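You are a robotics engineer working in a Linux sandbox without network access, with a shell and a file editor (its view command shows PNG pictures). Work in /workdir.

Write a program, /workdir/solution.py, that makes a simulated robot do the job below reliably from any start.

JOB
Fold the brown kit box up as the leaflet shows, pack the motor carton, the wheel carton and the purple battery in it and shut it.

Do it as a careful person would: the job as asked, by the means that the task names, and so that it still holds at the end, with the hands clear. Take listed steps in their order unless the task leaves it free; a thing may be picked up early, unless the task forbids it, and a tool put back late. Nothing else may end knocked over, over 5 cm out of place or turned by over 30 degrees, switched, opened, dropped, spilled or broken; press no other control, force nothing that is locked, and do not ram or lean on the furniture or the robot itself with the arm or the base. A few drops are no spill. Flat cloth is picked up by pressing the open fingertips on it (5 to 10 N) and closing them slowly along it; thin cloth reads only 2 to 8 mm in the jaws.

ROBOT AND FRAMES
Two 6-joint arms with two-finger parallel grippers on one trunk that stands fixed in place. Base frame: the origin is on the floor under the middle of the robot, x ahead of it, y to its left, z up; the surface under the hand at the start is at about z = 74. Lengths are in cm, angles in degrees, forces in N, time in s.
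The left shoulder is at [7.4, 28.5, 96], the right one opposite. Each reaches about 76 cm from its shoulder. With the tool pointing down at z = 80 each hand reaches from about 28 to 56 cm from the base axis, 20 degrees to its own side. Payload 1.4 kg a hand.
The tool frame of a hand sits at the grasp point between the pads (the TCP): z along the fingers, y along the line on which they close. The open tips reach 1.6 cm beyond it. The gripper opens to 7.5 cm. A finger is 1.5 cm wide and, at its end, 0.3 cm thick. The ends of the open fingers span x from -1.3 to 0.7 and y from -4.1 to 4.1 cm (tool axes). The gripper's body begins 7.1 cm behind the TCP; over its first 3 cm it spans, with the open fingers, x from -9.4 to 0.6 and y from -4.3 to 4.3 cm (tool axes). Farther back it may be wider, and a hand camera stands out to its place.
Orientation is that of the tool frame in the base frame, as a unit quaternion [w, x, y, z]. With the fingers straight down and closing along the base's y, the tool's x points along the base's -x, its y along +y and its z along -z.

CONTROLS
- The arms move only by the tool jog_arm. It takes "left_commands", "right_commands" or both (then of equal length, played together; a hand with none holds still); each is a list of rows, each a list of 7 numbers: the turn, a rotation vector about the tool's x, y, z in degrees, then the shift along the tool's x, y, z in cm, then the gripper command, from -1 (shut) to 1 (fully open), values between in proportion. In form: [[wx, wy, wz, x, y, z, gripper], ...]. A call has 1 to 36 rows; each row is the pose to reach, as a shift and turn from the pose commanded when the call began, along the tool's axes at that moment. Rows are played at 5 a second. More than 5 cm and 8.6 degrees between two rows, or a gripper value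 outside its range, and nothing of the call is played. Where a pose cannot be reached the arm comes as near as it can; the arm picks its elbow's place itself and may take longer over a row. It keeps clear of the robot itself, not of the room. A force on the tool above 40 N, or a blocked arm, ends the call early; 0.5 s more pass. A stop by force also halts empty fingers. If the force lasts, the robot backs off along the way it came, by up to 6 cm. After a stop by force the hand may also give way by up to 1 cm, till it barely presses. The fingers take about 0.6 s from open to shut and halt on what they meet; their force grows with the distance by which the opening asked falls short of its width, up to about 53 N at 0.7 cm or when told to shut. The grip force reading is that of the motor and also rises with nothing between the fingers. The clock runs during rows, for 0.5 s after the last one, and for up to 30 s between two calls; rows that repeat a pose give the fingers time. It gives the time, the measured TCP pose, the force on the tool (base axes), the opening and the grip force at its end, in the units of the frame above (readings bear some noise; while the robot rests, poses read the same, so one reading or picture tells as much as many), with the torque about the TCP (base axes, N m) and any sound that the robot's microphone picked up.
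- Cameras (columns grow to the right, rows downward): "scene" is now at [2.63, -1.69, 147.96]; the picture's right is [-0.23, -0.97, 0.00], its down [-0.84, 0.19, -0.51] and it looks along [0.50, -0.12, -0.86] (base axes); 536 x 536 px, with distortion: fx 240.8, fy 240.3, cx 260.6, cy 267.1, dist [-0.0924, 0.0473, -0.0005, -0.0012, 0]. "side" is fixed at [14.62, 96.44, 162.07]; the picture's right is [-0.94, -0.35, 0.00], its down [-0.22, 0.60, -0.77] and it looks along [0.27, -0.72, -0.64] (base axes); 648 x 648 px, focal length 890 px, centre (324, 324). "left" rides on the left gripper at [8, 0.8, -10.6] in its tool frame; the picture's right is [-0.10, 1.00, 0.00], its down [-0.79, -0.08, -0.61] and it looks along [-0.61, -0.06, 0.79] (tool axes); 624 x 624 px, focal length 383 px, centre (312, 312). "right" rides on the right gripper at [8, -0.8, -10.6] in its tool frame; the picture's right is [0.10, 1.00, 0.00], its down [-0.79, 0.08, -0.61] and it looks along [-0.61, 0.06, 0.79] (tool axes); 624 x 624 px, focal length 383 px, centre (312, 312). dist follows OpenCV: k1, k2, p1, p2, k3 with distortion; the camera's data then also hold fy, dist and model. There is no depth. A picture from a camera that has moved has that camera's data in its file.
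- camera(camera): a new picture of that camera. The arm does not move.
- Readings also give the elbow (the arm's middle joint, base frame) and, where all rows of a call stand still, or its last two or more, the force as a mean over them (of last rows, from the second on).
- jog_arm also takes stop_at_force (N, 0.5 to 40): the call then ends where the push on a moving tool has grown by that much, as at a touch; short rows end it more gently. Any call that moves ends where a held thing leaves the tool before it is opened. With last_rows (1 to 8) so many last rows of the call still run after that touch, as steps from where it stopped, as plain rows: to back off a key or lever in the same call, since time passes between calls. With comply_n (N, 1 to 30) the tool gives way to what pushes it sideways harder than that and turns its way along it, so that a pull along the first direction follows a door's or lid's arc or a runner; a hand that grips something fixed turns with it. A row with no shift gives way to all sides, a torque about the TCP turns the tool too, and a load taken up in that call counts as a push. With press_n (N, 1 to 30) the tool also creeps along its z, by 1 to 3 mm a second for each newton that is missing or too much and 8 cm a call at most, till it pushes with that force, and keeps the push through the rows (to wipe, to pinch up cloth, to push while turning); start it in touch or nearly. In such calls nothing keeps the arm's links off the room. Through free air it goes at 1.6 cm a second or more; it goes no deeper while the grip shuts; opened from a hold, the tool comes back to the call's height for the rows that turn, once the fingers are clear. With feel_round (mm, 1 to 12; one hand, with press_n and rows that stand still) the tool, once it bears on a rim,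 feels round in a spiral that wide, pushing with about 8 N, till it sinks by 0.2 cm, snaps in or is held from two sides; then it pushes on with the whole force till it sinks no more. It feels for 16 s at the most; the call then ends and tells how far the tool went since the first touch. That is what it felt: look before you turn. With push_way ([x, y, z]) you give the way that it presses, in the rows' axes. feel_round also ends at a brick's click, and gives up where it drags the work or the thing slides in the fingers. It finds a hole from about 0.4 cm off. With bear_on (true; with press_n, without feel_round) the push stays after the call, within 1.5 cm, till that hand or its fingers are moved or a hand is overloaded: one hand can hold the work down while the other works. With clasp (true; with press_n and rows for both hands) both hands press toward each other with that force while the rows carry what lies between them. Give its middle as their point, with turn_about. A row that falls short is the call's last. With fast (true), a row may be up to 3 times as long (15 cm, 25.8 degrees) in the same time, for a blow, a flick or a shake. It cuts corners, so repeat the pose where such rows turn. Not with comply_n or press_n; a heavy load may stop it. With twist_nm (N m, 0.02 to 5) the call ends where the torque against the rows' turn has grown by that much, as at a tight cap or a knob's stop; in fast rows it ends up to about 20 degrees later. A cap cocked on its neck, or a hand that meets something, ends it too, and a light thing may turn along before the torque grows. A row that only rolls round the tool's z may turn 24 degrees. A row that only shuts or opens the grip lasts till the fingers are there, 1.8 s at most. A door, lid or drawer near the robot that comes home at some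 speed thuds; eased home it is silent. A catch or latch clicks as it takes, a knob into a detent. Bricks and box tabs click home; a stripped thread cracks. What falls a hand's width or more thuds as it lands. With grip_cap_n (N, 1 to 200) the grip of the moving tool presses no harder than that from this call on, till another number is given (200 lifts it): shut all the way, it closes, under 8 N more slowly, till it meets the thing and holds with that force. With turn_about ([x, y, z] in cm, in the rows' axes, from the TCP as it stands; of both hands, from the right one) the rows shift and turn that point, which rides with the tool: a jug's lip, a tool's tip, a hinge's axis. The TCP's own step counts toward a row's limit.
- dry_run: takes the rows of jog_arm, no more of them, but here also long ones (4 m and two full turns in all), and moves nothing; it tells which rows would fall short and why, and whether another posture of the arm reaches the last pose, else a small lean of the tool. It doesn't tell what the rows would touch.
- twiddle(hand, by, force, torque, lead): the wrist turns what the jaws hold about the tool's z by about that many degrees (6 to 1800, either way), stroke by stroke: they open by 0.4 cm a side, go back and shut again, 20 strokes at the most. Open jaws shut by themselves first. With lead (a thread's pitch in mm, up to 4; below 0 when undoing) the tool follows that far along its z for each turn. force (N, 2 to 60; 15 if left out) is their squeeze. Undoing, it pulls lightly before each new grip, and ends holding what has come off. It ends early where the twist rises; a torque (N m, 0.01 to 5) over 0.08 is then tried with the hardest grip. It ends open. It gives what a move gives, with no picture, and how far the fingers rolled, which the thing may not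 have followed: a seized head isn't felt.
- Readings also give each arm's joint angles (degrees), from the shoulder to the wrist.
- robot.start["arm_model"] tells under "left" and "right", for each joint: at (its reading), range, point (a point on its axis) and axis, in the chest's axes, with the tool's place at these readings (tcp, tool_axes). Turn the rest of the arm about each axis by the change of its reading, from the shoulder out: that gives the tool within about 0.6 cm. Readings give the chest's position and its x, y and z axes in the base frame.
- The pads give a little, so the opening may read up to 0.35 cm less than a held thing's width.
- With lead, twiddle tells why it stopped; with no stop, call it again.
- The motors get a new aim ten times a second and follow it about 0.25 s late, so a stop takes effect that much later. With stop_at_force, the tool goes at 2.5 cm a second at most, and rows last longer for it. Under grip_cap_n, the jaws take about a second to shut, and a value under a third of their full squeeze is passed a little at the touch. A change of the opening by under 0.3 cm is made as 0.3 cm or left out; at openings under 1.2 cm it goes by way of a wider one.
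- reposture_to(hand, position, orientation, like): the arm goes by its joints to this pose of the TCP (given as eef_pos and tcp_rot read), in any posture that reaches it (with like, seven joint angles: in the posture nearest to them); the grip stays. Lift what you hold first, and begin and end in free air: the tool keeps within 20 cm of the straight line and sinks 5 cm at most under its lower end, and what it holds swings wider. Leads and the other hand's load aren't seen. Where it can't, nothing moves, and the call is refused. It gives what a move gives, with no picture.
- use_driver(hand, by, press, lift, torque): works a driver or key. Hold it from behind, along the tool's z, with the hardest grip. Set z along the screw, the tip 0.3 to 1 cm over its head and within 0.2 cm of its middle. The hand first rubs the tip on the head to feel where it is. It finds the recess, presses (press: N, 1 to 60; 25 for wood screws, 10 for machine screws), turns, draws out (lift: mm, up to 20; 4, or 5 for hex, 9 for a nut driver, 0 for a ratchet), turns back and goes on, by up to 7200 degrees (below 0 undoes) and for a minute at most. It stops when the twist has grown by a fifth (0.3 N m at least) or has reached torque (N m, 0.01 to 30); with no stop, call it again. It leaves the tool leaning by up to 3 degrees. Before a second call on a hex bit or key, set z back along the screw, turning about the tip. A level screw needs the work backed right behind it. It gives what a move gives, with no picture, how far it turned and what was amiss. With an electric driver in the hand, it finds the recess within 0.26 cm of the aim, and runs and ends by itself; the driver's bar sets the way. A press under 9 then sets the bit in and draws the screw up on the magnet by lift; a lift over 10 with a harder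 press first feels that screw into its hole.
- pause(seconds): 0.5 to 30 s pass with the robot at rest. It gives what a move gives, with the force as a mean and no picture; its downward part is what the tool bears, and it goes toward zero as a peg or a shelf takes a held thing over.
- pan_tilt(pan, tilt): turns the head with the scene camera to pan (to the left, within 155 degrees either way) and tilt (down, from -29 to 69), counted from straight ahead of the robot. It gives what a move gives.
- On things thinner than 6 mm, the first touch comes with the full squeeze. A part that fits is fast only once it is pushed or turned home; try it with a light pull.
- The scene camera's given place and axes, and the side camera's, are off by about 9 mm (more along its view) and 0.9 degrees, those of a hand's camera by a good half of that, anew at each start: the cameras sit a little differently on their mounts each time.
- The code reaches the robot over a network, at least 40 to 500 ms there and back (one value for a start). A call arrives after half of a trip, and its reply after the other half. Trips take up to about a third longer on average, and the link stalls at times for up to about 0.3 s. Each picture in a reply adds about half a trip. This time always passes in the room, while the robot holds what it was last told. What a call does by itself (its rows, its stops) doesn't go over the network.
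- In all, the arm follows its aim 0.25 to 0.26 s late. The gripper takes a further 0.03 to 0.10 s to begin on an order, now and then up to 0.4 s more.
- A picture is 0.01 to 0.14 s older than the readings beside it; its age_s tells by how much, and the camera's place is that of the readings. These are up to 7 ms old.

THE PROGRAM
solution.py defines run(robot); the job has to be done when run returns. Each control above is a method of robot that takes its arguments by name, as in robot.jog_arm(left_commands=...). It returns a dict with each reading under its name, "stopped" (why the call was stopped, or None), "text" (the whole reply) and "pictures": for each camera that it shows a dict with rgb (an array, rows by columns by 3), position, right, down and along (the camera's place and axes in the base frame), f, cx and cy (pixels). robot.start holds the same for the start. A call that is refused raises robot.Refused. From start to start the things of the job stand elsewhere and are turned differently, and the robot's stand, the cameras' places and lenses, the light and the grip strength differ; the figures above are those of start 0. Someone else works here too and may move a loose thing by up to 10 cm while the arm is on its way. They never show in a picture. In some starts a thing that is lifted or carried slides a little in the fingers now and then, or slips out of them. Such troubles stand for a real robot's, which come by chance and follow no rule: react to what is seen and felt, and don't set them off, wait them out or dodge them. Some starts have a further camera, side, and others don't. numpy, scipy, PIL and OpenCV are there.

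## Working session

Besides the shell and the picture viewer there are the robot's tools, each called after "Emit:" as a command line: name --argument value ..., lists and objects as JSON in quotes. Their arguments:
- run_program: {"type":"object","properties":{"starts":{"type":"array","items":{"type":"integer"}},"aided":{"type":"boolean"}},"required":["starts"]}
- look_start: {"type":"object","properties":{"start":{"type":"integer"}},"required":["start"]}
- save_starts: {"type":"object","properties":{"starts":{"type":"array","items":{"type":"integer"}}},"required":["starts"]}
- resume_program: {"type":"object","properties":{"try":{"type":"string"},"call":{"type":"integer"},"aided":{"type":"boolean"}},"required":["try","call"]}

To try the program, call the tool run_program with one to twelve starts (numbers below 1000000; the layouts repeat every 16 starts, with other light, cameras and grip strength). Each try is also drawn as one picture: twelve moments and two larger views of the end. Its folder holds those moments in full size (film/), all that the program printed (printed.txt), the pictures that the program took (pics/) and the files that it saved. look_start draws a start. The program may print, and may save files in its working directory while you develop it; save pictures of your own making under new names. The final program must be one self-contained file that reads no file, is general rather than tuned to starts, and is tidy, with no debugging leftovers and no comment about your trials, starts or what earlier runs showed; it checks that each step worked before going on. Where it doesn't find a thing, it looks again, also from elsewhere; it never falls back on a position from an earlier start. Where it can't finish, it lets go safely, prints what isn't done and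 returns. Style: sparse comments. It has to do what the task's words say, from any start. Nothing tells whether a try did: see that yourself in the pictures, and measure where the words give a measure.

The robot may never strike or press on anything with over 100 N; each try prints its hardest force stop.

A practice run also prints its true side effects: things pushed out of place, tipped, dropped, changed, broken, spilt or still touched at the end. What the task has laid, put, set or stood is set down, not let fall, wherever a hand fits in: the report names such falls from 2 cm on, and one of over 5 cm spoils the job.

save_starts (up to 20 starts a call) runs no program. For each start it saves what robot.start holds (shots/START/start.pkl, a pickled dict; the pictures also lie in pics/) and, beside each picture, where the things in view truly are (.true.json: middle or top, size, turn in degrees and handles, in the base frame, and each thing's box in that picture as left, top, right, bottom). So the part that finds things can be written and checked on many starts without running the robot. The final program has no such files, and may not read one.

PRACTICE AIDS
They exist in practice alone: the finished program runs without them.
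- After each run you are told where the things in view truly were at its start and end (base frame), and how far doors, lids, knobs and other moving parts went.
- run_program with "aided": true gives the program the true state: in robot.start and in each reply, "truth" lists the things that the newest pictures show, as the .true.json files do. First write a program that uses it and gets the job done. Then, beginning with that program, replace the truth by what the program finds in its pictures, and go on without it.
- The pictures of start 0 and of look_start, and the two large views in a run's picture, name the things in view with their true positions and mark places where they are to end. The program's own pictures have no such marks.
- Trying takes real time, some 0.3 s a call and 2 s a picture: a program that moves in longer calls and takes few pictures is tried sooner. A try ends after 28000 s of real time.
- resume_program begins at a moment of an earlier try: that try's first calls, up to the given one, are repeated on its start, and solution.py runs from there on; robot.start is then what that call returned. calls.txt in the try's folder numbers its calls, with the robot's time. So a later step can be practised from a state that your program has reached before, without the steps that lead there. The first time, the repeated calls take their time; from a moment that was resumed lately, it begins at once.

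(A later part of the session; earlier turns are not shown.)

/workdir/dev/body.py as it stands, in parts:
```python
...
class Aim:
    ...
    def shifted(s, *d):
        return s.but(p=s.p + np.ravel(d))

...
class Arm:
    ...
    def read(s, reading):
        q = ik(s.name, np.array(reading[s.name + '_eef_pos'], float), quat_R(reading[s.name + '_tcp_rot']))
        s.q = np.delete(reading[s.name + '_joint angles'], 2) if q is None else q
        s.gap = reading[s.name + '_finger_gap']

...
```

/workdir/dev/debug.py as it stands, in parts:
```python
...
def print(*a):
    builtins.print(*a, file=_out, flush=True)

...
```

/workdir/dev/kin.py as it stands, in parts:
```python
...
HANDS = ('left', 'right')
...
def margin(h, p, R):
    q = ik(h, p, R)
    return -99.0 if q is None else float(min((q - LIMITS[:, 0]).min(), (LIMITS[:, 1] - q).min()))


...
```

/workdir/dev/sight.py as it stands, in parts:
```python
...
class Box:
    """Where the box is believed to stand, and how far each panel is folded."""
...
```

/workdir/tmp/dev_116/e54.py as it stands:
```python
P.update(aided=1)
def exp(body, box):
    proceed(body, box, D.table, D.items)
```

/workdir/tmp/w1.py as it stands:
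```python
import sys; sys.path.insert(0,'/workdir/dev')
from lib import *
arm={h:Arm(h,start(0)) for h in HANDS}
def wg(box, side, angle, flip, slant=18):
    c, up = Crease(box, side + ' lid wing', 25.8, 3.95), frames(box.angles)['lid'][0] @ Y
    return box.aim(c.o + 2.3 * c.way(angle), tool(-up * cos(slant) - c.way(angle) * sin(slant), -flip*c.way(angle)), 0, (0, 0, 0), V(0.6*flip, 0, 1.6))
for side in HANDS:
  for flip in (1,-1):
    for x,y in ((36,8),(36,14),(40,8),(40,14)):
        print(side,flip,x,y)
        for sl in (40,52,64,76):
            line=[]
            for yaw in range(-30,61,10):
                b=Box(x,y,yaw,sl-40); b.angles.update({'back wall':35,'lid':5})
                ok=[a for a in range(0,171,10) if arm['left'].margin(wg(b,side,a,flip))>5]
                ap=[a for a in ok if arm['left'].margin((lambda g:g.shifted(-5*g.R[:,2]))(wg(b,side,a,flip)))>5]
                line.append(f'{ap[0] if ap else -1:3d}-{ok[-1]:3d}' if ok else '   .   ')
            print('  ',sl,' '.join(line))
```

```bash
cd /workdir && cat dev/see.py dev/look.py; cat dev/e54.py dev/e55.py dev/e59.py; cat mk.py o.sh; grep -n "def fold_front_ear" -A 30 dev/job.py
```

```text
class View:
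    """A picture with its camera; R holds the camera's right, down and along as columns."""
    def __init__(s, pic):
        s.rgb = pic['rgb']
        s.p, s.R = np.array(pic['position'], float), np.array([pic['right'], pic['down'], pic['along']], float).T
        s.K = np.array([[pic['f'], 0, pic['cx']], [0, pic.get('fy', pic['f']), pic['cy']], [0, 0, 1]], float)
        if 'dist' in pic:
            s.rgb = cv2.undistort(s.rgb, s.K, np.array(pic['dist'], float))
        c = cv2.GaussianBlur(s.rgb.astype(np.float32), (0, 0), 0.6)
        s.grey = np.log(c[..., :2].mean(2) + 10)
        s.free = np.ones(s.grey.shape, np.uint8)

    def project(s, P, pose=None):
        p, R = pose or (s.p, s.R)
        q = (P - p) @ R
        return q[..., :2] / np.maximum(q[..., 2:], 1e-3) * s.K.diagonal()[:2] + s.K[:2, 2]

    def ground(s, uv, z):
        d = np.concatenate([(uv - s.K[:2, 2]) / s.K.diagonal()[:2], np.ones_like(uv[..., :1])], -1) @ s.R.T
        return s.p + d * (z - s.p[2]) / d[..., 2:]

    def sample(s, image, uv):
        flat = uv.reshape(len(uv), -1, 2).astype(np.float32)
        return cv2.remap(image, flat, None, cv2.INTER_LINEAR, borderMode=cv2.BORDER_CONSTANT).reshape(uv.shape[:-1])


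def placed(angles):
    F = frames(angles)
    R = np.array([F[n][0] for n in NAMES])[SITE_PANEL]
    t = np.array([F[n][1] for n in NAMES])[SITE_PANEL]
    return F, R, np.einsum('nij,nj->ni', R, SITE_AT) + t


class Edges:
    """How well the picture shows each piece of edge, at offsets across its expected place."""
    def __init__(s, view, pose, angles, reach, which=None):
        eye = pose[0]
        F, R, P = placed(angles)
        half, up = np.einsum('nij,nj->ni', R, SITE_HALF), R[:, :, 2]
        out = np.cross(half, up)
        out /= np.linalg.norm(out, axis=1, keepdims=True)
        look = eye - P
        face = np.sign((look * up).sum(1))
        crease = SITE_CHILD >= 0
        bend = np.array([angles.get(n, 0.0) for n in NAMES])[SITE_CHILD] * crease
        shows = ~crease & ((look * out).sum(1) > 0)
        s.lift = np.where(shows, 0, face * CARD / 2)[:, None] * up
        s.lift -= (crease * face * CARD / 2 * np.tan(np.radians(np.clip(bend, 0, 100)) / 2))[:, None] * out
        P = P + s.lift
        uv = view.project(P, pose)
        along = (view.project(P + half, pose) - view.project(P - half, pose)) / 2
        length = np.linalg.norm(along, axis=1)
        normal = along[:, ::-1] * [-1, 1] / (length[:, None] + 1e-6)
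        across = lambda d: abs(((view.project(P + d, pose) - uv) * normal).sum(1))
        width = np.where(crease, across(0.3 * out), shows * across(CARD / 2 * up))
        ok = (((P - eye) @ pose[1][:, 2]) > 4) & (length > 1.5) & (view.sample(view.free, uv) > 0)
        ok &= ~crease | (abs((look * up).sum(1)) > 0.15 * np.linalg.norm(look, axis=1))
        if which is not None:
            ok &= which
        ok[ok] = ~hidden(F, eye, P[ok])
        s.view, s.ids = view, np.flatnonzero(ok)
        s.uv, s.normal, s.lift = uv[ok], normal[ok], s.lift[ok]
        s.offsets = np.arange(-reach, reach + 0.1, 0.5)
        if not ok.any():
            s.odds = np.zeros((0, len(s.offsets)))
            return
        pad = 16
        steps = np.arange(-reach - pad / 2, reach + pad / 2 + 0.1, 0.5)
        grid = (s.uv[:, None, None] + steps[:, None, None] * s.normal[:, None, None]
                + np.linspace(-0.85, 0.85, 9)[:, None] * along[ok][:, None, None])
        grey, seen = view.sample(view.grey, grid).mean(2), view.sample(view.free, grid).min(2) > 0
        rows, mid = np.arange(len(grey))[:, None], np.arange(len(s.offsets)) + pad
        at = lambda k: grey[rows, mid + k]
        flank = np.clip(np.round(2 * width[ok] + 3), 4, pad).astype(int)[:, None]
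        core = np.clip(np.round(width[ok]), 1, 4).astype(int)[:, None]
        line = np.minimum(at(flank), at(-flank)) - (at(core) + at(0) + at(-core)) / 3
        step = abs(at(2) + at(3) - at(-2) - at(-3) - 0.3 * (at(8) - at(-8))) / 2
        flat = (crease & (bend < 20))[ok, None]
        sure = (shows & (width > 0.6))[ok, None]
        strength = np.where(flat, line / 0.018, np.where(sure, np.maximum(line / 0.05, np.minimum(step / 0.04, 0.8)),
                                                         np.maximum(line / 0.05, step / 0.025)))
        strength = np.maximum(strength, 0)
        odds = 0.05 + strength ** 2 / (1 + strength ** 2) * (1 + 0.15 * np.minimum(strength, 6))
        valid = seen[rows, mid] & seen[rows, mid + flank] & seen[rows, mid - flank]
        s.odds = np.where(valid, odds, 0.2)

    def shift(s, pose, P):
        return ((s.view.project(P[s.ids] + s.lift, pose) - s.uv) * s.normal).sum(1)

    def match(s, shift, sigma):
        """The likely offset of each piece near the given one, and its weight."""
        near = np.exp(-0.5 * ((s.offsets - shift[:, None]) / sigma) ** 2)
        w = near * s.odds ** 2
        total = w.sum(1) + 1e-9
        level = total / (near.sum(1) + 1e-9)
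        return (w * s.offsets).sum(1) / total, level / (level + 0.1)

    def score(s, shift):
        k = np.clip(np.round((shift - s.offsets[0]) * 2), 0, len(s.offsets) - 1).astype(int)
        return np.log(s.odds[np.arange(len(k)), k] / 0.2)


def refine(views, state, x0, spread, sigmas=(6, 4, 3, 2, 1.5, 1), which=None):
    """Fits x to the edges in the views; state(x) gives each camera's pose in the box's frame, and the angles."""
    x = np.array(x0, float)
    for sigma in sigmas:
        poses, angles = state(x)
        edges = [Edges(v, p, angles, np.ceil(3 * sigma + 2), which) for v, p in zip(views, poses)]

        def shifts(x):
            poses, angles = state(x)
            P = placed(angles)[2]
            return [e.shift(p, P) for e, p in zip(edges, poses)]
        zero = np.concatenate(shifts(x))
        J = np.array([np.concatenate(shifts(x + 0.01 * d)) - zero for d in np.eye(len(x))]).T / 0.01
        cuts, dx = np.cumsum([len(e.ids) for e in edges])[:-1], np.zeros(len(x))
        for _ in range(8):
            now = np.split(J @ dx, cuts)
            aim, w = map(np.concatenate, zip(*[e.match(d, sigma) for e, d in zip(edges, now)]))
            w = w / (1.0 + 0.3 * sigma ** 2)
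            info = J.T @ (J * w[:, None])
            new = np.linalg.solve(info + np.diag(spread ** -2.0), J.T @ (w * aim) + (x0 - x) / spread ** 2)
            dx += 1.5 * (new - dx)
        x += dx
    scores = [e.score(d) for e, d in zip(edges, np.split(J @ dx, cuts))]
    return x, info, edges, scores


def cardish(view):
    """Leaves out of the view what is not coloured like card or wood."""
    c = cv2.GaussianBlur(view.rgb.astype(np.float32), (0, 0), 1.5)
    warm = (c[..., 0] - c[..., 2]) / (c[..., 0] + 8)
    other = cv2.morphologyEx((warm < 0.3).astype(np.uint8), cv2.MORPH_OPEN, np.ones((7, 7)))
    view.free = 1 - cv2.dilate(other, np.ones((7, 7)))
    return view


def search(view, middle, reach, yaws, scale, count=4):
    """The likeliest places (x, y, yaw) of the flat blank within reach of middle."""
    n = cv2.getOptimalDFTSize(int(2 * (reach + 36) * scale))
    axis = (np.arange(n) - n // 2) / scale
    P = np.stack([*np.meshgrid(middle[0] + axis, middle[1] + axis), np.full((n, n), middle[2] + CARD)], -1)
    uv = view.project(P)
    seen = cv2.erode(view.sample(view.free, uv) * ((P - view.p) @ view.R[:, 2] > 3), np.ones((5, 5)))
    g = cv2.GaussianBlur(view.sample(cv2.GaussianBlur(view.grey, (0, 0), 0.1 + scale / 4), uv), (0, 0), 0.3 * scale)
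    xx, yy, xy = (cv2.Sobel(g, -1, *d, ksize=3) for d in ((2, 0), (0, 2), (1, 1)))
    lines = (xx - yy + 2j * xy) * (xx + yy > 0) * seen
    lines /= abs(lines) + 4 * np.median(abs(lines[lines != 0])) if lines.any() else 1
    spectrum = fft2(lines.astype(np.complex64))
    at = np.concatenate([SITE_AT + t * SITE_HALF for t in (-0.75, -0.25, 0.25, 0.75)]) @ [1, 1j, 0]
    way = np.tile(SITE_HALF @ [1, 1j, 0], 4)
    near = abs(axis) <= reach
    found = []
    for yaw in yaws:
        turn = np.exp(1j * np.radians(yaw))
        q, pattern = at * turn * scale, np.zeros((n, n), np.complex64)
        np.add.at(pattern, (np.round(q.imag).astype(int), np.round(q.real).astype(int)), -(way * turn) ** 2 / abs(way))
        fit = ifft2(spectrum * fft2(pattern).conj()).real[near][:, near]
        i, j = np.unravel_index(fit.argmax(), fit.shape)
        found.append((fit[i, j], middle[0] + axis[near][j], middle[1] + axis[near][i], yaw))
    best = []
    for _, *x in sorted(found, reverse=True):
        if all((abs(np.subtract(x, b)) > (2, 2, 3)).any() for b in best):
            best.append(np.array(x))
    return best[:count]


WAYS = 12


def line_maps(view, tolerances):
    """Per tolerance in pixels and per direction, the log odds that an edge of the model belongs at each pixel."""
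    g = cv2.GaussianBlur(view.grey, (0, 0), 0.9)
    gx, gy, xx, xy, yy = (cv2.Sobel(g, -1, *d, ksize=3) for d in ((1, 0), (0, 1), (2, 0), (1, 1), (0, 2)))
    free, maps = view.free.astype(np.float32), []
    blur = lambda a, sigma: cv2.blur(cv2.blur(a, (int(1.2 * sigma) * 2 + 1,) * 2), (int(1.2 * sigma) * 2 + 1,) * 2)
    mean = lambda a, sigma: blur(a * free, sigma) / (blur(free, sigma) + 1e-3)
    u, v = np.mgrid[-9:10, -9:10][::-1]
    for way in np.arange(WAYS) * np.pi / WAYS:
        c, s = math.cos(way), math.sin(way)
        kernel = np.exp(-0.5 * ((u * c + v * s) / view.stroke) ** 2 - 0.5 * ((v * c - u * s) / 0.5) ** 2).astype(np.float32)
        along = lambda a: cv2.filter2D(a, -1, kernel / kernel.sum())
        strength = np.hypot(along(c * gy - s * gx) / 2, np.maximum(along(s * s * xx - 2 * s * c * xy + c * c * yy), 0) * 1.5)
        strength = np.maximum(strength - 0.7 * np.hypot(along(c * gx + s * gy) / 2, 0), 0)
        odds = 1 - 1 / (1 + (strength / TUNE['level']) ** 3)
        usual = mean(odds, 16) + TUNE['floor']
        maps.append([np.log(TUNE['miss'] + mean(odds, t) / usual) * free for t in tolerances])
    return np.array(maps).swapaxes(0, 1)


TUNE = dict(level=0.05, floor=0.08, miss=0.45)


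def lookup(view, maps, ends):
    """What the maps give for pieces of edge, from their two ends in the camera's frame."""
    a, b = (q[..., :2] / np.maximum(q[..., 2:], 1) * view.K.diagonal()[:2].astype(q.dtype) for q in ends)
    d, at = b - a, ((a + b) / 2 + view.K[:2, 2] + 0.5).astype(int)
    way = np.round(np.arctan2(d[..., 1], d[..., 0]) * (WAYS / np.pi)).astype(int) % WAYS
    within = ((at >= 0) & (at < maps.shape[:0:-1])).all(-1)
    at *= within[..., None]
    return maps[way, at[..., 1], at[..., 0]] * within * np.minimum(np.hypot(d[..., 0], d[..., 1]) / 11, 1)


def pieces(angles):
    """The panels' frames, and the middle and half length of each piece of edge."""
    F, middles, halves = frames(angles), [], []
    shape = np.broadcast_shapes(*map(np.shape, angles.values()))
    for k, (R, t) in enumerate(F.values()):
        R = np.broadcast_to(R, shape + (3, 3)).swapaxes(-1, -2)
        middles.append(SITE_AT[SITE_PANEL == k] @ R + t[..., None, :])
        halves.append(SITE_HALF[SITE_PANEL == k] @ R)
    return F, np.concatenate(middles, -2), np.concatenate(halves, -2)


def rate(views, poses, angles, level):
    """How well the views show the box with these angles, which may be arrays of guesses."""
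    F, P, half = pieces(angles)
    return sum((lookup(v, v.maps[level], [(P + s * half - p) @ R for s in (-1, 1)]) * ~hidden(F, p, P)).sum(-1) for v, (p, R) in zip(views, poses))


def sweep(views, box, reach, step, turns, level, count=1):
    """The likeliest places of the box around its present one."""
    F, P, half = pieces(box.angles)
    axis = np.arange(-reach, reach + 0.01, step)
    shifts = np.array(list(itertools.product(axis, axis, [0])))
    fits = np.zeros((len(turns), len(shifts)))
    for view in views:
        shown = np.flatnonzero(~hidden(F, box.local(view.p), P))[::1 + (len(shifts) > 200)]
        for fit, turn in zip(fits, turns):
            b = box.moved(*(box.place + (0, 0, turn)), box.tilt)
            ends = [((P[shown] + s * half[shown]) @ b.R.T + b.o - view.p) @ view.R for s in (-1, 1)]
            fit += lookup(view, view.maps[level], [q.astype(np.float32) + (shifts @ view.R).astype(np.float32)[:, None] for q in ends]).sum(1)
    places = (box.place + shifts + np.reshape(turns, (-1, 1, 1)) * Z).reshape(-1, 3)
    fits, best = fits.ravel(), []
    for _ in range(count):
        best.append(places[fits.argmax()])
        fits[(abs(places - best[-1]) < (2.5, 2.5, 7)).all(1)] = -np.inf
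    return best


RANGES = {'side': (0, 126), 'ear': (-60, 126), 'front wall': (0, 91), 'wall top': (0, 91), 'inner wall': (0, 101),
          'back wall': (-36, 91), 'lid': (-6, 97), 'flap': (-20, 121), 'wing': (-10, 121)}
RANGES = {n: next(r for k, r in RANGES.items() if n.endswith(k)) for n in NAMES[1:]}


def seen_from(views, box):
    return [(box.local(v.p), box.R.T @ v.R) for v in views]


def bend(views, box, expected, level):
    """Tries each crease over its whole range, and chained ones in pairs; an angle that is not expected has to show clearly."""
    poses = seen_from(views, box)
    loose = [n for n in expected]
    pairs = [(a, b) for a, b in (('back wall', 'lid'), ('front wall', 'wall top')) if a in loose and b in loose]
    for names in pairs + [(n,) for n in loose]:
        axes = [np.r_[np.arange(*RANGES[n], 4 if len(names) == 1 else 7), box.angles[n]] for n in names]
        if len(names) == 2:
            axes = [a[np.abs(a[:, None] - expected[n]).min(1) < 43] for a, n in zip(axes, names)]
        guesses = dict(zip(names, (g.ravel() for g in np.meshgrid(*axes))))
        fit = rate(views, poses, {**box.angles, **guesses}, level)
        for n, a in guesses.items():
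            fit -= TUNE['doubt'] * np.log1p((np.abs(a[:, None] - expected[n]).min(1) / 8) ** 2)
        box.angles.update({n: a[fit.argmax()] for n, a in guesses.items()})


TUNE.update(doubt=1.0)


def polish(views, box, loose, sigmas):
    """Fits place and angles to the edges, allowing for small errors in the cameras' poses. Returns the scores and those errors."""
    n = 3 + len(loose)

    def state(x):
        b = box.moved(*x[:3], box.tilt)
        return ([(p + d[:3], R @ turned(d[3:])) for (p, R), d in zip(seen_from(views, b), x[n:].reshape(-1, 6))],
                {**box.angles, **dict(zip(loose, x[3:]))})
    x = np.r_[box.place, [box.angles[k] for k in loose], np.zeros(6 * len(views))]
    spread = np.concatenate([(1, 1, 3), [6] * len(loose), *[np.repeat(v.error, 3) for v in views]])
    x, info, _, scores = refine(views, state, x, spread, sigmas)
    box.move(*x[:3], box.tilt)
    box.angles.update(zip(loose, x[3:]))
    return scores, state(x)[0]


def perceive(views, box, expected):
    for v in views:
        v.maps = line_maps(v, v.tolerances)
    found = []
    for place in sweep(views, box, 12, 1.0, np.arange(-15, 16, 3), 0, 2):
        b = box.moved(*place, box.tilt)
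        b.move(*sweep(views, b, 1.5, 0.5, np.arange(-3, 3.1, 1.5), 0)[0], box.tilt)
        bend(views, b, expected, 0)
        b.move(*sweep(views, b, 0.75, 0.25, np.arange(-2, 2.1, 1), 1)[0], box.tilt)
        bend(views, b, expected, 1)
        found.append((rate(views, seen_from(views, b), b.angles, 1), len(found), b))
    b = max(found)[2]
    rough = b.moved(*b.place, b.tilt)
    scores, poses = polish(views, b, list(expected), (4, 3, 2, 1.5, 1))
    return b, rough, scores, poses, [f[0] for f in found]
P.update(aided=1)
def exp(body, box):
    proceed(body, box, D.items)
P.update(aided=1,stop=['fold front'])
def exp(body, box):
    proceed(body, box, D.items)
P.update(aided=1)
def exp(body, box):
    shut = box.aim((0, -8.3, 0.5), tool(V(0.04, 0, -1), -X), 0, V(0, 0, -2), V(-0.2, 0, 1.6))
    high = shut.eased(2.8 * Z)
    body.swing(right=high.shifted(6 * Z).but(gap=4))
    for cap in (8, 14):
        body.go(right=high.but(gap=3), step=1.2)
        body.go(right=high, hold=5, grip_cap_n=cap)
        state(body, box, 'closed', 'right')
        body.go(right=[shut.but(F=-10 * Z), shut.but(F=-20 * Z)], hold=2)
        state(body, box, 'slid', 'right')
        body.go(right=[shut.eased(), shut.eased().but(gap=3)], rows=2, grip_cap_n=200)
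        state(body, box, 'open', 'right')
    top = box.aim((0, -8.2, 5.2), tool(V(0.04, 0, -1), -X), 0, V(0, 0, 0), V(-0.2, 0, 1.6))
    body.go(right=[top.shifted(2 * Z).but(gap=3), top.shifted(2 * Z)], hold=2)
    for f in (8, 16):
        body.go(right=[top, top.but(F=-f * Z)], hold=2)
        state(body, box, 'top', 'right')
    body.go(right=[top, top.shifted(3 * Z)])
    state(body, box, 'free', 'right')
#!/usr/bin/env python3
# mk.py exp.py [run checkpoint]
import sys, base64, zlib, glob, os, pickle
mods=[m for m in ('kin','model','see','body','sight','look','job','pack','main','debug') if os.path.exists(f'/workdir/dev/{m}.py')]
s=''.join(open(f'/workdir/dev/{m}.py').read() for m in mods)+'\n\n'+open(f'/workdir/dev/{sys.argv[1]}.py').read()
if len(sys.argv)>2:
    d=glob.glob(f'/workdir/runs/{sys.argv[2]}*')[0]; k=sys.argv[3]; raw=open(f'{d}/cp_{k}.pkl','rb').read() if os.path.exists(f'{d}/cp_{k}.pkl') else pickle.load(open(f'{d}/cps.pkl','rb'))[int(k) if k.isdigit() else k]
    n=int(d.split('start')[1])
    s+=f'\nSAVED={base64.b64encode(zlib.compress(raw))!r}\nHAS_SIDE={os.path.exists(d+"/pics/000_side.png") or os.path.exists(f"/workdir/shots/{n}/pics/000_side.png")}\n'
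    print('resume',os.path.basename(d),pickle.loads(raw)['calls'])
open('/workdir/solution.py','w').write(s)
#!/bin/bash
# o.sh run [from-call] [to-call]: compact log
for d in runs/$1*; do echo "=== $d"; grep -v '^left [0-9]\|^right [0-9]\|^scene' $d/out.txt | awk -v a=${2:-0} -v b=${3:-99999} '/^## /{n=$2} n>=a&&n<=b||/^FAILED/' | sed 's/ 0\.[12] y/ y/; s/ t0 |/ |/; s/: box/:/; s/-0\.0/0/g; s/\b0\.0/0/g; s/, approached as far as the arm can//; s/; the commanded pose.*//' | cut -c1-${W:-190}; tail -3 $d/printed.txt | cut -c1-200; done
263:def fold_front_ear(body, box, side):
264-    take_wall(body, box, side, 82, v=5.5, lean=32)
265-    swing_ear(body, box.folded({side + ' side': 82}), side + ' front ear')
266-    body.go(left=wall_grip(box, side, 94, v=5.5, lean=32), hold=2)
267-    let_go(body, 'left')
268-    box.angles.update({side + ' side': 88, side + ' front ear': 90})
269-
270-
271-def start_front(body, box, tilt=38):
272-    """Holds the front wall on the table and swings the rest of the box up about its crease."""
273-    hold = box.aim((2, -12.0, CARD), leaning('right', 36, 6), 0, -13 * Z, V(0.6, 0, 1.6))
274-    grip = take_wall(body, box, 'right', 90, v=5.5, lean=36)
275-    body.swing(right=hold.eased(8 * Z))
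276-    body.go(right=[hold.eased(), hold.but(F=-9 * Z)], step=1.2)
277-    swing = [grip.eased().about(box.at(0, -8.65, 0), box.R @ X, t) for t in np.linspace(0, tilt, 6)]
278-    body.go(left=swing, right=hold, hold=3)
279-    state(body, box, 'tilted', *HANDS)  #DEV
280-    body.go(left=swing[:2:-1], right=hold)
281-    body.go(right=[hold.eased(), hold.eased(V(0, -5, 8))], step=1.2)
282-    body.go(left=swing[2::-1] + [grip])
283-    state(body, box, 'down', *HANDS)  #DEV
284-    let_go(body, 'left')
285-    box.angles['front wall'] = 18
286-
287-
288-def on_flap(box, wall, top, inner, radius, force=0.0, slope=None, room=None, lean=20):
289-    """The right hand's inner fingertip on the inner wall; with room, the outer one stands that far from the front wall."""
290-    c = Crease(box.folded({'front wall': wall, 'wall top': top}), 'inner wall', 0, 4.45)
291-    front, total = Crease(box, 'front wall', 0, 4.8), wall + top + inner
292-    R = rot(X, lean) @ tool(V(0.04, 0, -1), -X)
293-    across = R[:, 1] * np.sign(R[1, 1])
```

```bash
cd /workdir && ./o.sh 117_start11 2>/dev/null | grep -v 'seen\|landed\|again' | cut -c1-220 | head -60; ls runs | tail -5; cat tmp/w2.py
```

```text
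=== runs/117_start11
## 231 fold back ears
[234 501s] taken: -0.1 0.1 y0 | LBE -13 RBE -11 | r 0.8,-8.2,1.1 e -0.2,0.1,-0.1 F -0,-0,-2 g 0.9/53
[237 510s] ear: 0 0.1 y-1 | LBE 169 | l -7.9,4.7,1.8 e -0.6,0.3,-0.2 F -1,-1,-1 g 0/41
[241 522s] ear: 0 0.1 y-1 | LBE 91 RBE 172 | l 7.9,4.6,2.4 e 0.7,0.2,0.4 F 1,-1,-2 g 0/42
[251 536s] look: 0 0.1 y-1 | LBE 91 RBE 91
## 251 raise back
[254 545s] taken: -0.1 0.1 y-0 | LBE 91 RBE 91 | r 0.9,-8.3,1.1 e -0.1,0,-0.1 F 0,-0,-3 g 0.9/53
[258 559s] pinched: -0.3 0.1 -0.2 y1 t32 |  | l 0,30.9,-1.2 e 0,-0.1,-0.2 F -1,0,0 g 0.2/53 | r 0.7,-8.3,1.1 e -0.3,0,-0.1 F -1,0,1 g 0.9/53
[259 564s] up: 0.2 -0.1 y1 t1 | BW 90 LID 17 FLAP -9 | l 0.7,3.4,21.8 e 0.7,0.1,0.5 F -1,-1,3 g 0.2/53 | r 1.0,-8.4,1.2 e 0,-0.1,0 F 0,-0,-4 g 0.9/53
[270 582s] look: 0 0.1 y-0 | BW 34 LID 5 LBE 91 RBE 91
## 270 fold wing left
wing place left [40. 11.  0.] 122.97175172279707 119.0
[273 593s] taken: -0.1 0.2 y0 | LBE 90 RBE 91 | r 0.9,-8.1,1.1 e -0.1,0.2,-0.1 F 0,-0,-4 g 0.9/53
[278 604s] pinched -1.0 12: -0.5 0.7 y2 | BW 34 LID 5 RBE 91 | l -11.2,22.2,10.6 e -0.2,-0.1,-0.2 F 0,0,1 g 0.2/53
[281 629s] wing: 1.0 0.6 2.9 y9 t15 | BW 14 LID -28 FLAP -17 LBE 90 LLW 98 | l -9.5,22.2,10.5 e -2.1,1.0,-1.8 F 7,2,9 g 0.3/53 | r 3.7,-7.1,3.0 e 2.7,1.2,1.8 F -1,1,-16 g 0.9/53
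[292 650s] look: 1.2 1.1 y-0 | WT 89 IW 90 BW 29 LID -18 FLAP -6 LBE 90 LLW 57 RBE 90
## 292 raise back
[295 659s] taken: -0.1 0.1 y0 | WT 89 BW 29 LBE 90 LLW 57 RBE 90 | r 0.9,-8.3,1.0 e -0.1,0,-0.2 F -0,-0,-2 g 0.9/53
[299 673s] pinched: -0.2 0 -0.1 y0 t21 | WT 89 BW 28 LID -18 FLAP -6 LLW 57 | l 0.1,30.1,4.7 e 0.1,-0.2,-0.4 F -1,1,0 g 0.2/53 | r 0.9,-8.3,1.1 e -0.1,0,-0.1 F -0,-0,-1 g 0.9/53
[300 678s] up: -0.1 0 y0 | WT 89 IW 91 BW 90 LID 17 FLAP -10 LLW 57 | l 0.6,3.4,21.7 e 0.6,0,0.4 F -1,-1,2 g 0.2/53 | r 0.9,-8.4,1.0 e -0.1,-0.1,-0.2 F 0,0,-4 g 0.9/53
[311 697s] look: 0 0.1 y0 | WT 88 IW 91 BW 37 LBE 90 LLW 57 RBE 90
## 311 fold wing right
wing place right [42.  5. 18.] 117.66577530993446 0
[314 708s] taken: -0.2 0.3 y0 | WT 88 LBE 90 LLW 57 RBE 90 | r 1.0,-8.2,1.3 e 0,0.1,0.1 F -0,-0,-3 g 0.9/52
[319 719s] pinched 1.0 12: -0.1 0.7 y1 t2 | WT 88 BW 36 RBE 90 | l 10.6,22.4,10.0 e -0.4,-0.1,-0.6 F -0,1,1 g 0.2/53
[322 745s] wing: 0 0.7 0.4 y-0 t3 | WT 89 BW 36 RBE 90 RLW 123 | l 7.4,21.3,11.8 e 0,-0.1,-0.3 F -1,1,1 g 0.2/53 | r 1.3,-7.8,1.5 e 0.3,0.5,0.3 F -1,-1,-11 g 0.9/53
[334 765s] look: 0 0 y-0 | IW 91 BW 35 LID -3 LBE 90 LLW 57 RBE 90 RLW 68
## 334 fold flap
[337 774s] taken: 0 0.2 y-0 | BW 35 LID -3 LLW 57 RBE 90 | r 1.0,-8.3,1.2 e 0,0,0 F 0,0,-3 g 0.9/53
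[342 789s] pinched: 0.1 -0.2 0 y1 | BW 35 LID -3 LLW 57 RLW 68 | l -0.2,27.4,12.1 e -0.2,0,-0.2 F 1,-1,-0 g 0.2/53 | r 1.2,-8.5,1.5 e 0.2,-0.2,0.3 F -0,0,-3 g 0.9/53
[344 812s] flap: 0.3 -0.1 y-1 | BW 8 FLAP 154 LLW 57 RLW 68 | l 0.4,28.0,3.1 e 0.4,-0.3,-0.2 F 1,1,1 g 0.2/53 | r 1.1,-8.4,1.3 e 0.1,-0.1,0.1 F -0,0,-3 g 0.9/53
[355 830s] look: 0.1 0.2 y-0 | BW 9 LID -3 FLAP 92 LBE 90 LLW 57 RBE 90 RLW 68
## 355 press wing left
[358 839s] taken: -0.1 0.1 y0 | BW 9 LBE 90 LLW 57 RBE 90 | r 0.9,-8.4,1.1 e -0.1,-0.1,-0.1 F -0,-0,-1 g 0.9/53
[361 851s] pressed: -0.2 0.1 y0 | FLAP 92 LLW 55 | l -4.3,22.3,0.3 e -0.7,-0.2,0 F 0,0,-11 g 1.7/0
[371 866s] look: -0.2 0.1 y0 | FLAP 92 LBE 90 LLW 55 RBE 90 RLW 68
## 371 press wing left
[374 875s] taken: -0.2 0.2 y0 | LBE 90 LLW 55 RBE 90 | r 0.9,-8.3,1.2 e -0.1,0,0 F 0,-0,-3 g 0.9/53
[377 886s] pressed: -0.2 0.2 y1 | FLAP 92 LLW 55 | l -4.3,22.3,0.4 e -0.7,-0.2,0.1 F 0,0,-11 g 1.8/0
[387 901s] look: -0.2 0.2 y0 | FLAP 92 LBE 90 LLW 55 RBE 90 RLW 68
## 387 press wing left
[390 910s] taken: -0.1 0.1 y1 | LBE 90 LLW 55 RBE 90 | r 1.1,-8.3,1.2 e 0.1,0,0 F -1,-0,-1 g 0.9/53
[393 921s] pressed: -0.2 0.1 y1 | FLAP 92 LLW 55 | l -4.3,22.2,0.4 e -0.7,-0.3,0.1 F 0,0,-11 g 1.8/0
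[403 936s] look: -0.2 0.1 y1 | FLAP 92 LBE 90 LLW 55 RBE 90 RLW 68
## 403 press wing left
[406 945s] taken: -0.2 0.1 y0 | LBE 90 LLW 55 RBE 90 | r 1.1,-8.3,1.2 e 0.1,0,0 F -0,-0,-2 g 0.9/53
[409 956s] pressed: -0.2 0.1 y0 | FLAP 92 LLW 55 | l -4.3,22.3,0.3 e -0.7,-0.2,0 F 1,0,-11 g 1.7/0
[419 971s] look: -0.2 0.1 y0 | FLAP 92 LBE 90 LLW 55 RBE 90 RLW 68
## 419 press wing left
[422 980s] taken: -0.1 0 y-0 | LBE 90 LLW 55 RBE 90 | r 0.9,-8.4,0.9 e -0.1,-0.1,-0.3 F -0,-0,-1 g 0.9/53
[425 991s] pressed: -0.2 0 y1 | FLAP 92 LLW 55 | l -4.3,22.3,0.3 e -0.7,-0.2,0 F 0,0,-11 g 1.7/0
[435 1006s] look: -0.2 0 y-0 | FLAP 92 LBE 90 LLW 55 RBE 90 RLW 68
FAILED could not press wing left ['exp:1923', 'proceed:1737']
[435 1006s] at failure: -0.1 0 y-0 | FLAP 92 LBE 90 LLW 55 RBE 90 RLW 68 | l -6.6,19.1,20.2 e 0,0,0.2 F 0,0,-1 g 7.5/0 | r -7.0,-14.7,20.2 e 0.3,0.2,0.2 F 0,-0,-3 g 7.4/0
115_start3
116_start11
116_start5
116_start9
117_start11
exec(open('/workdir/tmp/w1.py').read().split('for side in')[0])
for side,flip in (('right',1),('right',-1)):
  for slant in (5,-8):
    for x,y in ((36,8),(38,12),(41,10)):
        print(side,flip,slant,x,y)
        for sl in (30,40,50):
            line=[]
            for yaw in range(-10,41,10):
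                b=Box(x,y,yaw,0); b.angles.update({'back wall':sl-5,'lid':5})
                ok=[a for a in range(0,171,10) if arm['left'].margin(wg(b,side,a,flip,slant))>5]
                ap=[a for a in ok if arm['left'].margin((lambda g:g.shifted(-5*g.R[:,2]))(wg(b,side,a,flip,slant)))>5]
                line.append(f'{ap[0] if ap else -1:3d}-{ok[-1]:3d}' if ok else '   .   ')
            print('  ',sl,' '.join(line))
```

```bash
cd /workdir && cat tmp/w1.py | head -20; cat dev/mock.py; cat mocks.sh; cat dev/lib.py; cat tmp/sub.py
```

```text
import sys; sys.path.insert(0,'/workdir/dev')
from lib import *
arm={h:Arm(h,start(0)) for h in HANDS}
def wg(box, side, angle, flip, slant=18):
    c, up = Crease(box, side + ' lid wing', 25.8, 3.95), frames(box.angles)['lid'][0] @ Y
    return box.aim(c.o + 2.3 * c.way(angle), tool(-up * cos(slant) - c.way(angle) * sin(slant), -flip*c.way(angle)), 0, (0, 0, 0), V(0.6*flip, 0, 1.6))
for side in HANDS:
  for flip in (1,-1):
    for x,y in ((36,8),(36,14),(40,8),(40,14)):
        print(side,flip,x,y)
        for sl in (40,52,64,76):
            line=[]
            for yaw in range(-30,61,10):
                b=Box(x,y,yaw,sl-40); b.angles.update({'back wall':35,'lid':5})
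                ok=[a for a in range(0,171,10) if arm['left'].margin(wg(b,side,a,flip))>5]
                ap=[a for a in ok if arm['left'].margin((lambda g:g.shifted(-5*g.R[:,2]))(wg(b,side,a,flip)))>5]
                line.append(f'{ap[0] if ap else -1:3d}-{ok[-1]:3d}' if ok else '   .   ')
            print('  ',sl,' '.join(line))
import sys, json, glob, os, runpy, pickle
sys.path.insert(0,'/workdir/dev')
from kin import *
import coll
class Mock:
    body=None
    class Refused(Exception): pass
    def __init__(s, n):
        s.start=pickle.load(open(f'/workdir/shots/{n}/start.pkl','rb'))
        T={}
        for f in glob.glob(f'/workdir/shots/{n}/pics/*.true.json'):
            for t in json.load(open(f))['things']: T[t['name']]=t
        if len(sys.argv)>4: T['brown kit box']['centre'][:2]=map(float,sys.argv[2:4]); T['brown kit box']['yaw']=float(sys.argv[4])
        s.start['truth']=list(T.values()); s.trace=[]; s.near={}
        t=T['blue parts tray']; g=np.array([(a,b,0) for a in np.arange(-5.75,6,.5) for b in np.arange(-12,12.1,.5)])@rot(Z,t['yaw']).T+t['centre']
        far=[67,66,61,60.5,54,70,66,59.5,49,51,58,58.5,62,52,70,68][n%16]
        s.table=dict(edge=[26,27,26.5,22.5,21.5,29.5,28.5,22.5,18,20,22,23,21.5,21.5,29,25][n%16],end=[-50,-41,-43,-50,-41,-48,-44,-53,-48,-39,-54,-45,-50,-50,-44,-50][n%16],foot=np.where(np.arange(-62,46,.5)>-9,far,999.),things=np.vstack([g[:,:2],[(far,y) for y in range(-8,36)]]))
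        s.items=[T[k]['centre'] for k in ('motor carton','wheel carton','purple battery')]
        s.cur=dict(s.start,text='clock: 0'); s.P={h:(np.array(s.start[h+'_eef_pos']),quat_R(s.start[h+'_tcp_rot'])) for h in HANDS}
    def resume(s, body, T):
        s.cur['truth']=[t for t in T.values() if 'name' in t]
        for h,a in body.arm.items(): s.P[h]=fk(h,a.sent); s.put(h,*fk(h,a.q))
    def put(s,h,p,R): s.cur[h+'_eef_pos']=list(p); s.cur[h+'_tcp_rot']=R_quat(R)
    def reposture_to(s,hand,position,orientation):
        s.P[hand]=np.array(position),quat_R(orientation); s.put(hand,*s.P[hand]); return dict(s.cur)
    def jog_arm(s, left_commands=None, right_commands=None, **kw):
        if 'part' not in sys._getframe(3).f_locals: return dict(s.cur)
        part=sys._getframe(3).f_locals['part']; hands=sys._getframe(3).f_locals['hands']; body=sys._getframe(3).f_locals['s']
        f=sys._getframe(3); 
        while f.f_code.co_name in ('play','go','swing','<lambda>','push','land','leave'): f=f.f_back
        for row in part:
            Q={h:(row[hands.index(h)][0],row[hands.index(h)][2]) if h in hands else (body.arm[h].sent,body.arm[h].aim) for h in HANDS}
            A={h:ik(h,Q[h][1].tcp,Q[h][1].R) for h in HANDS}; g={h:Q[h][1].gap for h in HANDS}
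            v=[coll.apart(A['left'],A['right'],*g.values()),coll.apart(Q['left'][0],Q['right'][0],*g.values()),min(min(coll.plate(h,A[h],g[h]),coll.plate(h,Q[h][0],g[h])) for h in HANDS),min(coll.floor(h,A[h],g[h]) for h in HANDS),min(body.arm[h].room(Q[h][1]) for h in HANDS),0,coll.items(A['right'],g['right'],s.items) if f.f_code.co_name!='pack' else 9]
            k=f"""{f.f_globals['D'].step}/{f.f_code.co_name}:{f.f_lineno}:{f.f_locals.get("side",f.f_locals.get("name",""))}"""; s.near[k]=np.minimum(s.near.get(k,99),v)
        off=np.max([abs(r[0]-body.arm[h].joints(r[2])) for row in part for h,r in zip(hands,row)],0); s.near[k][5]=min(s.near[k][5],-max(np.linalg.norm(rotvec(fk(h,r[0])[1].T@fk(h,body.arm[h].joints(r[2]))[1])) for h,r in zip(hands,part[-1])))
        if os.environ.get('OFF') and off.max()>9: print(sys._getframe(1).f_globals['D'].calls+1,k,off.round(0),np.max([np.linalg.norm(fk(h,r[0])[0]-fk(h,body.arm[h].joints(r[2]))[0]) for row in part for h,r in zip(hands,row)]).round(1))
        for row in part: s.trace.append({h:(dict(vars(row[hands.index(h)][2])) if h in hands else dict(vars(body.arm[h].aim))) for h in HANDS})
        for h,rows in (('left',left_commands),('right',right_commands)):
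            if rows is None: continue
            assert 1<=len(rows)<=36
            p0,R0=s.P[h]; pp,Rp=p0,R0
            for row in rows:
                R=R0@turned(row[:3]); p=p0+R0@row[3:6]
                k=3 if kw.get('fast') else 1
                assert np.linalg.norm(p-pp)<=5*k and np.linalg.norm(rotvec(R.T@Rp))<=8.6*k, ('row too long',np.linalg.norm(p-pp),np.linalg.norm(rotvec(R.T@Rp)))
                pp,Rp=p,R
            s.P[h]=(p,R); s.put(h,*fk(h,body.arm[h].joints(part[-1][hands.index(h)][2]))); s.cur[h+'_finger_gap']=(rows[-1][6]+1)*3.75 or (f.f_locals['width'] if f.f_code.co_name=='pack' else 0.9 if h=='right' and (f.f_code.co_name=='take_box' or s.cur[h+'_finger_gap']==0.9) else 0.2)
        s.cur['clock']+=len(part)*0.2+0.7
        if f.f_code.co_name=='seat_tabs': body.clicks=2
        return dict(s.cur)
    def camera(s,camera): return dict(text='',pictures={camera:s.start['pictures'].get(camera,s.start['pictures']['scene'])},truth=s.cur['truth'])
    def pause(s,seconds): return s.cur
    def pan_tilt(s,**k): return s.cur
if __name__=='__main__':
    os.chdir('/workdir/tmp')
    m=Mock(int(sys.argv[1])); runpy.run_path(os.environ.get('SOL','/workdir/solution.py'))['run'](m); pickle.dump(m.trace,open('trace.pkl','wb'))
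    bad=[l for l in open('out.txt') if 'FAILED' in l or 'cannot' in l or 'missed' in l or 'no room' in l or 'out of' in l][:3]
    print(bad or 'mock ok', round(m.cur['clock']))
    for k,v in m.near.items():
        if (v<(2,1.5,1,0.5,4,-18,0.5)).any(): print('  near',k,'arms/sent/plate/table/joint/endlag/items',v.round(1))
#!/bin/bash
for n in ${@:-0 1 2 3 4 5 6 7 8 9 10 11 12 13 14 15}; do echo -n "== $n "; python3 dev/mock.py $n | cut -c1-150; grep -o 'wing place.*\]\|over 1..' tmp/out.txt | uniq | tr '\n' ';'; echo; done 2>&1 | sed 's/arms.sent.plate.table.joint.endlag.items//' > tmp/m.txt; grep -v '  near' tmp/m.txt | cut -c1-230
import sys; sys.path.insert(0,'/workdir/dev')
import sys,pickle,json,glob,os,time
for _f in ('kin','model','see','body','sight','look','job'): exec(open(f'/workdir/dev/{_f}.py').read())
np.set_printoptions(suppress=True,linewidth=200,precision=2)
def draw(view,pose,angles,scores=None,edges=None,k=1):
    im=cv2.resize(view.rgb[...,::-1],None,fx=k,fy=k,interpolation=cv2.INTER_CUBIC).copy()
    e=Edges(view,pose,angles,2); sc=e.score(np.zeros(len(e.ids)))
    for p,s in zip(e.uv,sc): cv2.circle(im,(int((p[0]+.5)*k*8-4),int((p[1]+.5)*k*8-4)),10,(0,255,0) if s>0.3 else (0,0,255) if s<-0.3 else (0,255,255),-1,cv2.LINE_AA,3)
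    return im
def grid(ims,cols,sz=None,out='/workdir/tmp/a.png'):
    ims=[cv2.resize(i,(sz,sz),interpolation=cv2.INTER_AREA) if sz else i for i in ims]
    while len(ims)%cols: ims.append(ims[0]*0)
    cv2.imwrite(out,np.vstack([np.hstack(ims[i:i+cols]) for i in range(0,len(ims),cols)]))
def start(n): return pickle.load(open(f'/workdir/shots/{n}/start.pkl','rb'))
def truth(n):
    return {t['name'].replace('brown kit box ',''):t for f in glob.glob(f'/workdir/shots/{n}/pics/*.true.json') for t in json.load(open(f))['things']}
def truebox(T): t=T['brown kit box']; return Box(*t['centre'][:2],t['yaw'])
def loadpic(f):
    d=json.load(open(f.replace('.png','.json'))); d['rgb']=cv2.imread(f)[...,::-1].copy(); return d
def fill(T):
    """True angles of all panels, with parents derived from their children."""
    t=T['brown kit box']; tilt=t['tilt'] if t['tilt']>1.5 else 0
    c,s=math.cos(math.radians(tilt)),math.sin(math.radians(tilt))
    b=Box(*(V(*t['centre'])+rot(Z,t['yaw'])@V(0,8.8*(1-c)+0.15*s,0))[:2],t['yaw'],tilt); A={}
    for n in NAMES[1:]:
        if n in T and 'now' in T[n]: A[n]=T[n]['now']
    for side,sg in (('left',-1),('right',1)):
        for e in (' front ear',' back ear'):
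            if side+' side' not in A and side+e in T:
                q=b.local(V(*T[side+e]['pivot'])); a=V(*T[side+e]['axis'])@b.R; a*=np.sign(a[0]*(q[0]-sg*9.15)+a[2]*(q[2]-0.15))
                A[side+' side']=math.degrees(math.atan2(a[2],sg*a[0]))
    return b,A
def looks(run):
    L,P,K=pickle.load(open(glob.glob(f'/workdir/runs/{run}*')[0]+'/log.pkl','rb')); out=[]
    for k in K:
        views=[]
        for i in k['pics']:
            v=View(P[i]['pic']); v.p,v.R=P[i]['pose']; v=cardish(v); v.free*=~np.array(P[i].get('blind',False)); v.cam=P[i]['cam']; views.append(v)
        box=Box(0,0,0); vars(box).update(k['box']); out.append(dict(k,views=views,box=box))
    return out
def sub(f,a,b,count=1):
    f='/workdir/dev/'+f+'.py' if '/' not in f else f
    s=open(f).read(); assert a in s,(f,a); assert s.count(a)==count,(f,a,s.count(a)); open(f,'w').write(s.replace(a,b))
def cut(f,a,b,new):
    f='/workdir/dev/'+f+'.py' if '/' not in f else f
    s=open(f).read(); i=s.index(a); j=s.index(b,i+1) if b else len(s); open(f,'w').write(s[:i]+new+s[j:])
```

```bash
cd /workdir && cat > tmp/w3.py <<'EOF'
exec(open('/workdir/tmp/w1.py').read().split('for side in')[0])
for side in HANDS:
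  for slant in (14,2,-10):
    for x,y in ((35,8),(39,6),(39,10),(39,14),(43,8)):
        line=[]
        for sl in (30,38,50):
          for yaw in (-10,0,10):
            b=Box(x,y,yaw,max(sl-38,0)); b.angles.update({'back wall':min(sl,38)-5,'lid':5})
            ok=[a for a in range(0,171,5) if arm['left'].margin(wg(b,side,a,1,slant))>4]
            ap=[a for a in ok if arm['left'].margin((lambda g:g.shifted(-5*g.R[:,2]))(wg(b,side,a,1,slant)))>4]
            line.append(f'{ap[0] if ap else -1:3d}-{ok[-1]:3d}' if ok else '   .   ')
          line.append('|')
        print(side,slant,x,y,' '.join(line))
EOF
python3 tmp/w3.py
```

```text
left 14 35 8   0-130 110-170    .    |  -1-150 100-170  90-170 |  85-145  75-170  55-170 |
left 14 39 6  -1-125 105-165  95-170 | 100-140  90-170  75-170 |  80-135  65-170  45-170 |
left 14 39 10   0-  0  -1-145 105-170 |  -1-125 100-165  90-170 |  -1-125  80-160  60-170 |
left 14 39 14  -1-  5  -1-125 110-165 |  -1-110  -1-140 100-170 |  -1-115  -1-140  75-170 |
left 14 43 8  -1-105 105-140  95-170 |  -1-120  90-155  80-170 |  85-115  70-150  55-170 |
left 2 35 8  -1-  0  -1-170    .    |  -1-170 110-170    .    |  -1-170 130-170  80-170 |
left 2 39 6    .     -1-170 110-155 |  -1-170 105-170  95-170 |  -1-170  80-170  65-170 |
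left 2 39 10  -1-  0   0-170 120-155 |  -1-115  -1-170 105-170 |  -1-155  -1-170  80-170 |
left 2 39 14    .     -1-  0  -1-155 |  -1-  0  -1-170 110-170 |    .     -1-170 160-170 |
left 2 43 8    .     -1-170 110-170 |  -1-110 105-170  95-170 |  -1-135  85-170  70-170 |
left -10 35 8  -1-170  -1-150    .    | 170-170 135-150    .    | 160-170 130-170 115-170 |
left -10 39 6  -1-170 145-170  -1-125 | 165-170 115-170 110-125 | 145-170 105-170  85-170 |
left -10 39 10    .     -1-170  -1-125 |  -1-170 145-170  -1-125 |  -1-170 135-170 105-170 |
left -10 39 14    .     -1-170    .    |    .     -1-170  -1-125 |  -1-170 165-170 130-170 |
left -10 43 8    .    165-170 125-170 |  -1-170 135-170 110-170 |  -1-170 115-170  85-170 |
right 14 35 8    .     -1- 90  65-100 |  -1- 90  80-100  60-110 |  -1-105  90-115  75-125 |
right 14 39 6    .     90- 95  65-110 |  -1- 95  85-105  65-120 |  -1-110  95-120  80-130 |
right 14 39 10    .     -1- 90  80-100 |    .     95-100  75-110 |  -1-100 100-110  85-120 |
right 14 39 14    .       .     -1- 90 |    .     -1- 90  85-100 |    .     -1-105  95-115 |
right 14 43 8    .     -1- 95  80-105 |    .    100-105  75-115 |    .    110-115  90-125 |
right 2 35 8    .     -1- 80  70- 85 |    .     -1- 90  15-100 |  -1- 95  -1-105  30-115 |
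right 2 39 6    .     -1- 85  60- 95 |    .     -1- 95  20-105 |    .     -1-110  50-120 |
right 2 39 10    .       .     -1- 85 |    .     -1- 90  70- 95 |    .     -1-100  80-110 |
right 2 39 14    .       .       .    |    .       .     -1- 90 |    .       .     -1-105 |
right 2 43 8    .       .     -1- 95 |    .     -1- 95  70-105 |    .     -1-105  85-115 |
right -10 35 8    .     -1- 40   0- 70 |    .      0- 80   0- 85 |  -1- 40   0- 95   0-105 |
right -10 39 6    .     -1- 45   0- 80 |    .      0- 85   0- 95 |    .      0-100   0-110 |
right -10 39 10    .       .      0- 70 |    .     -1- 40   0- 85 |    .     -1- 75   0-100 |
right -10 39 14    .       .     -1- 30 |    .       .      0- 75 |    .     -1- 20   0- 95 |
right -10 43 8    .       .      0- 80 |    .       .      0- 90 |    .       .      0-105 |
```

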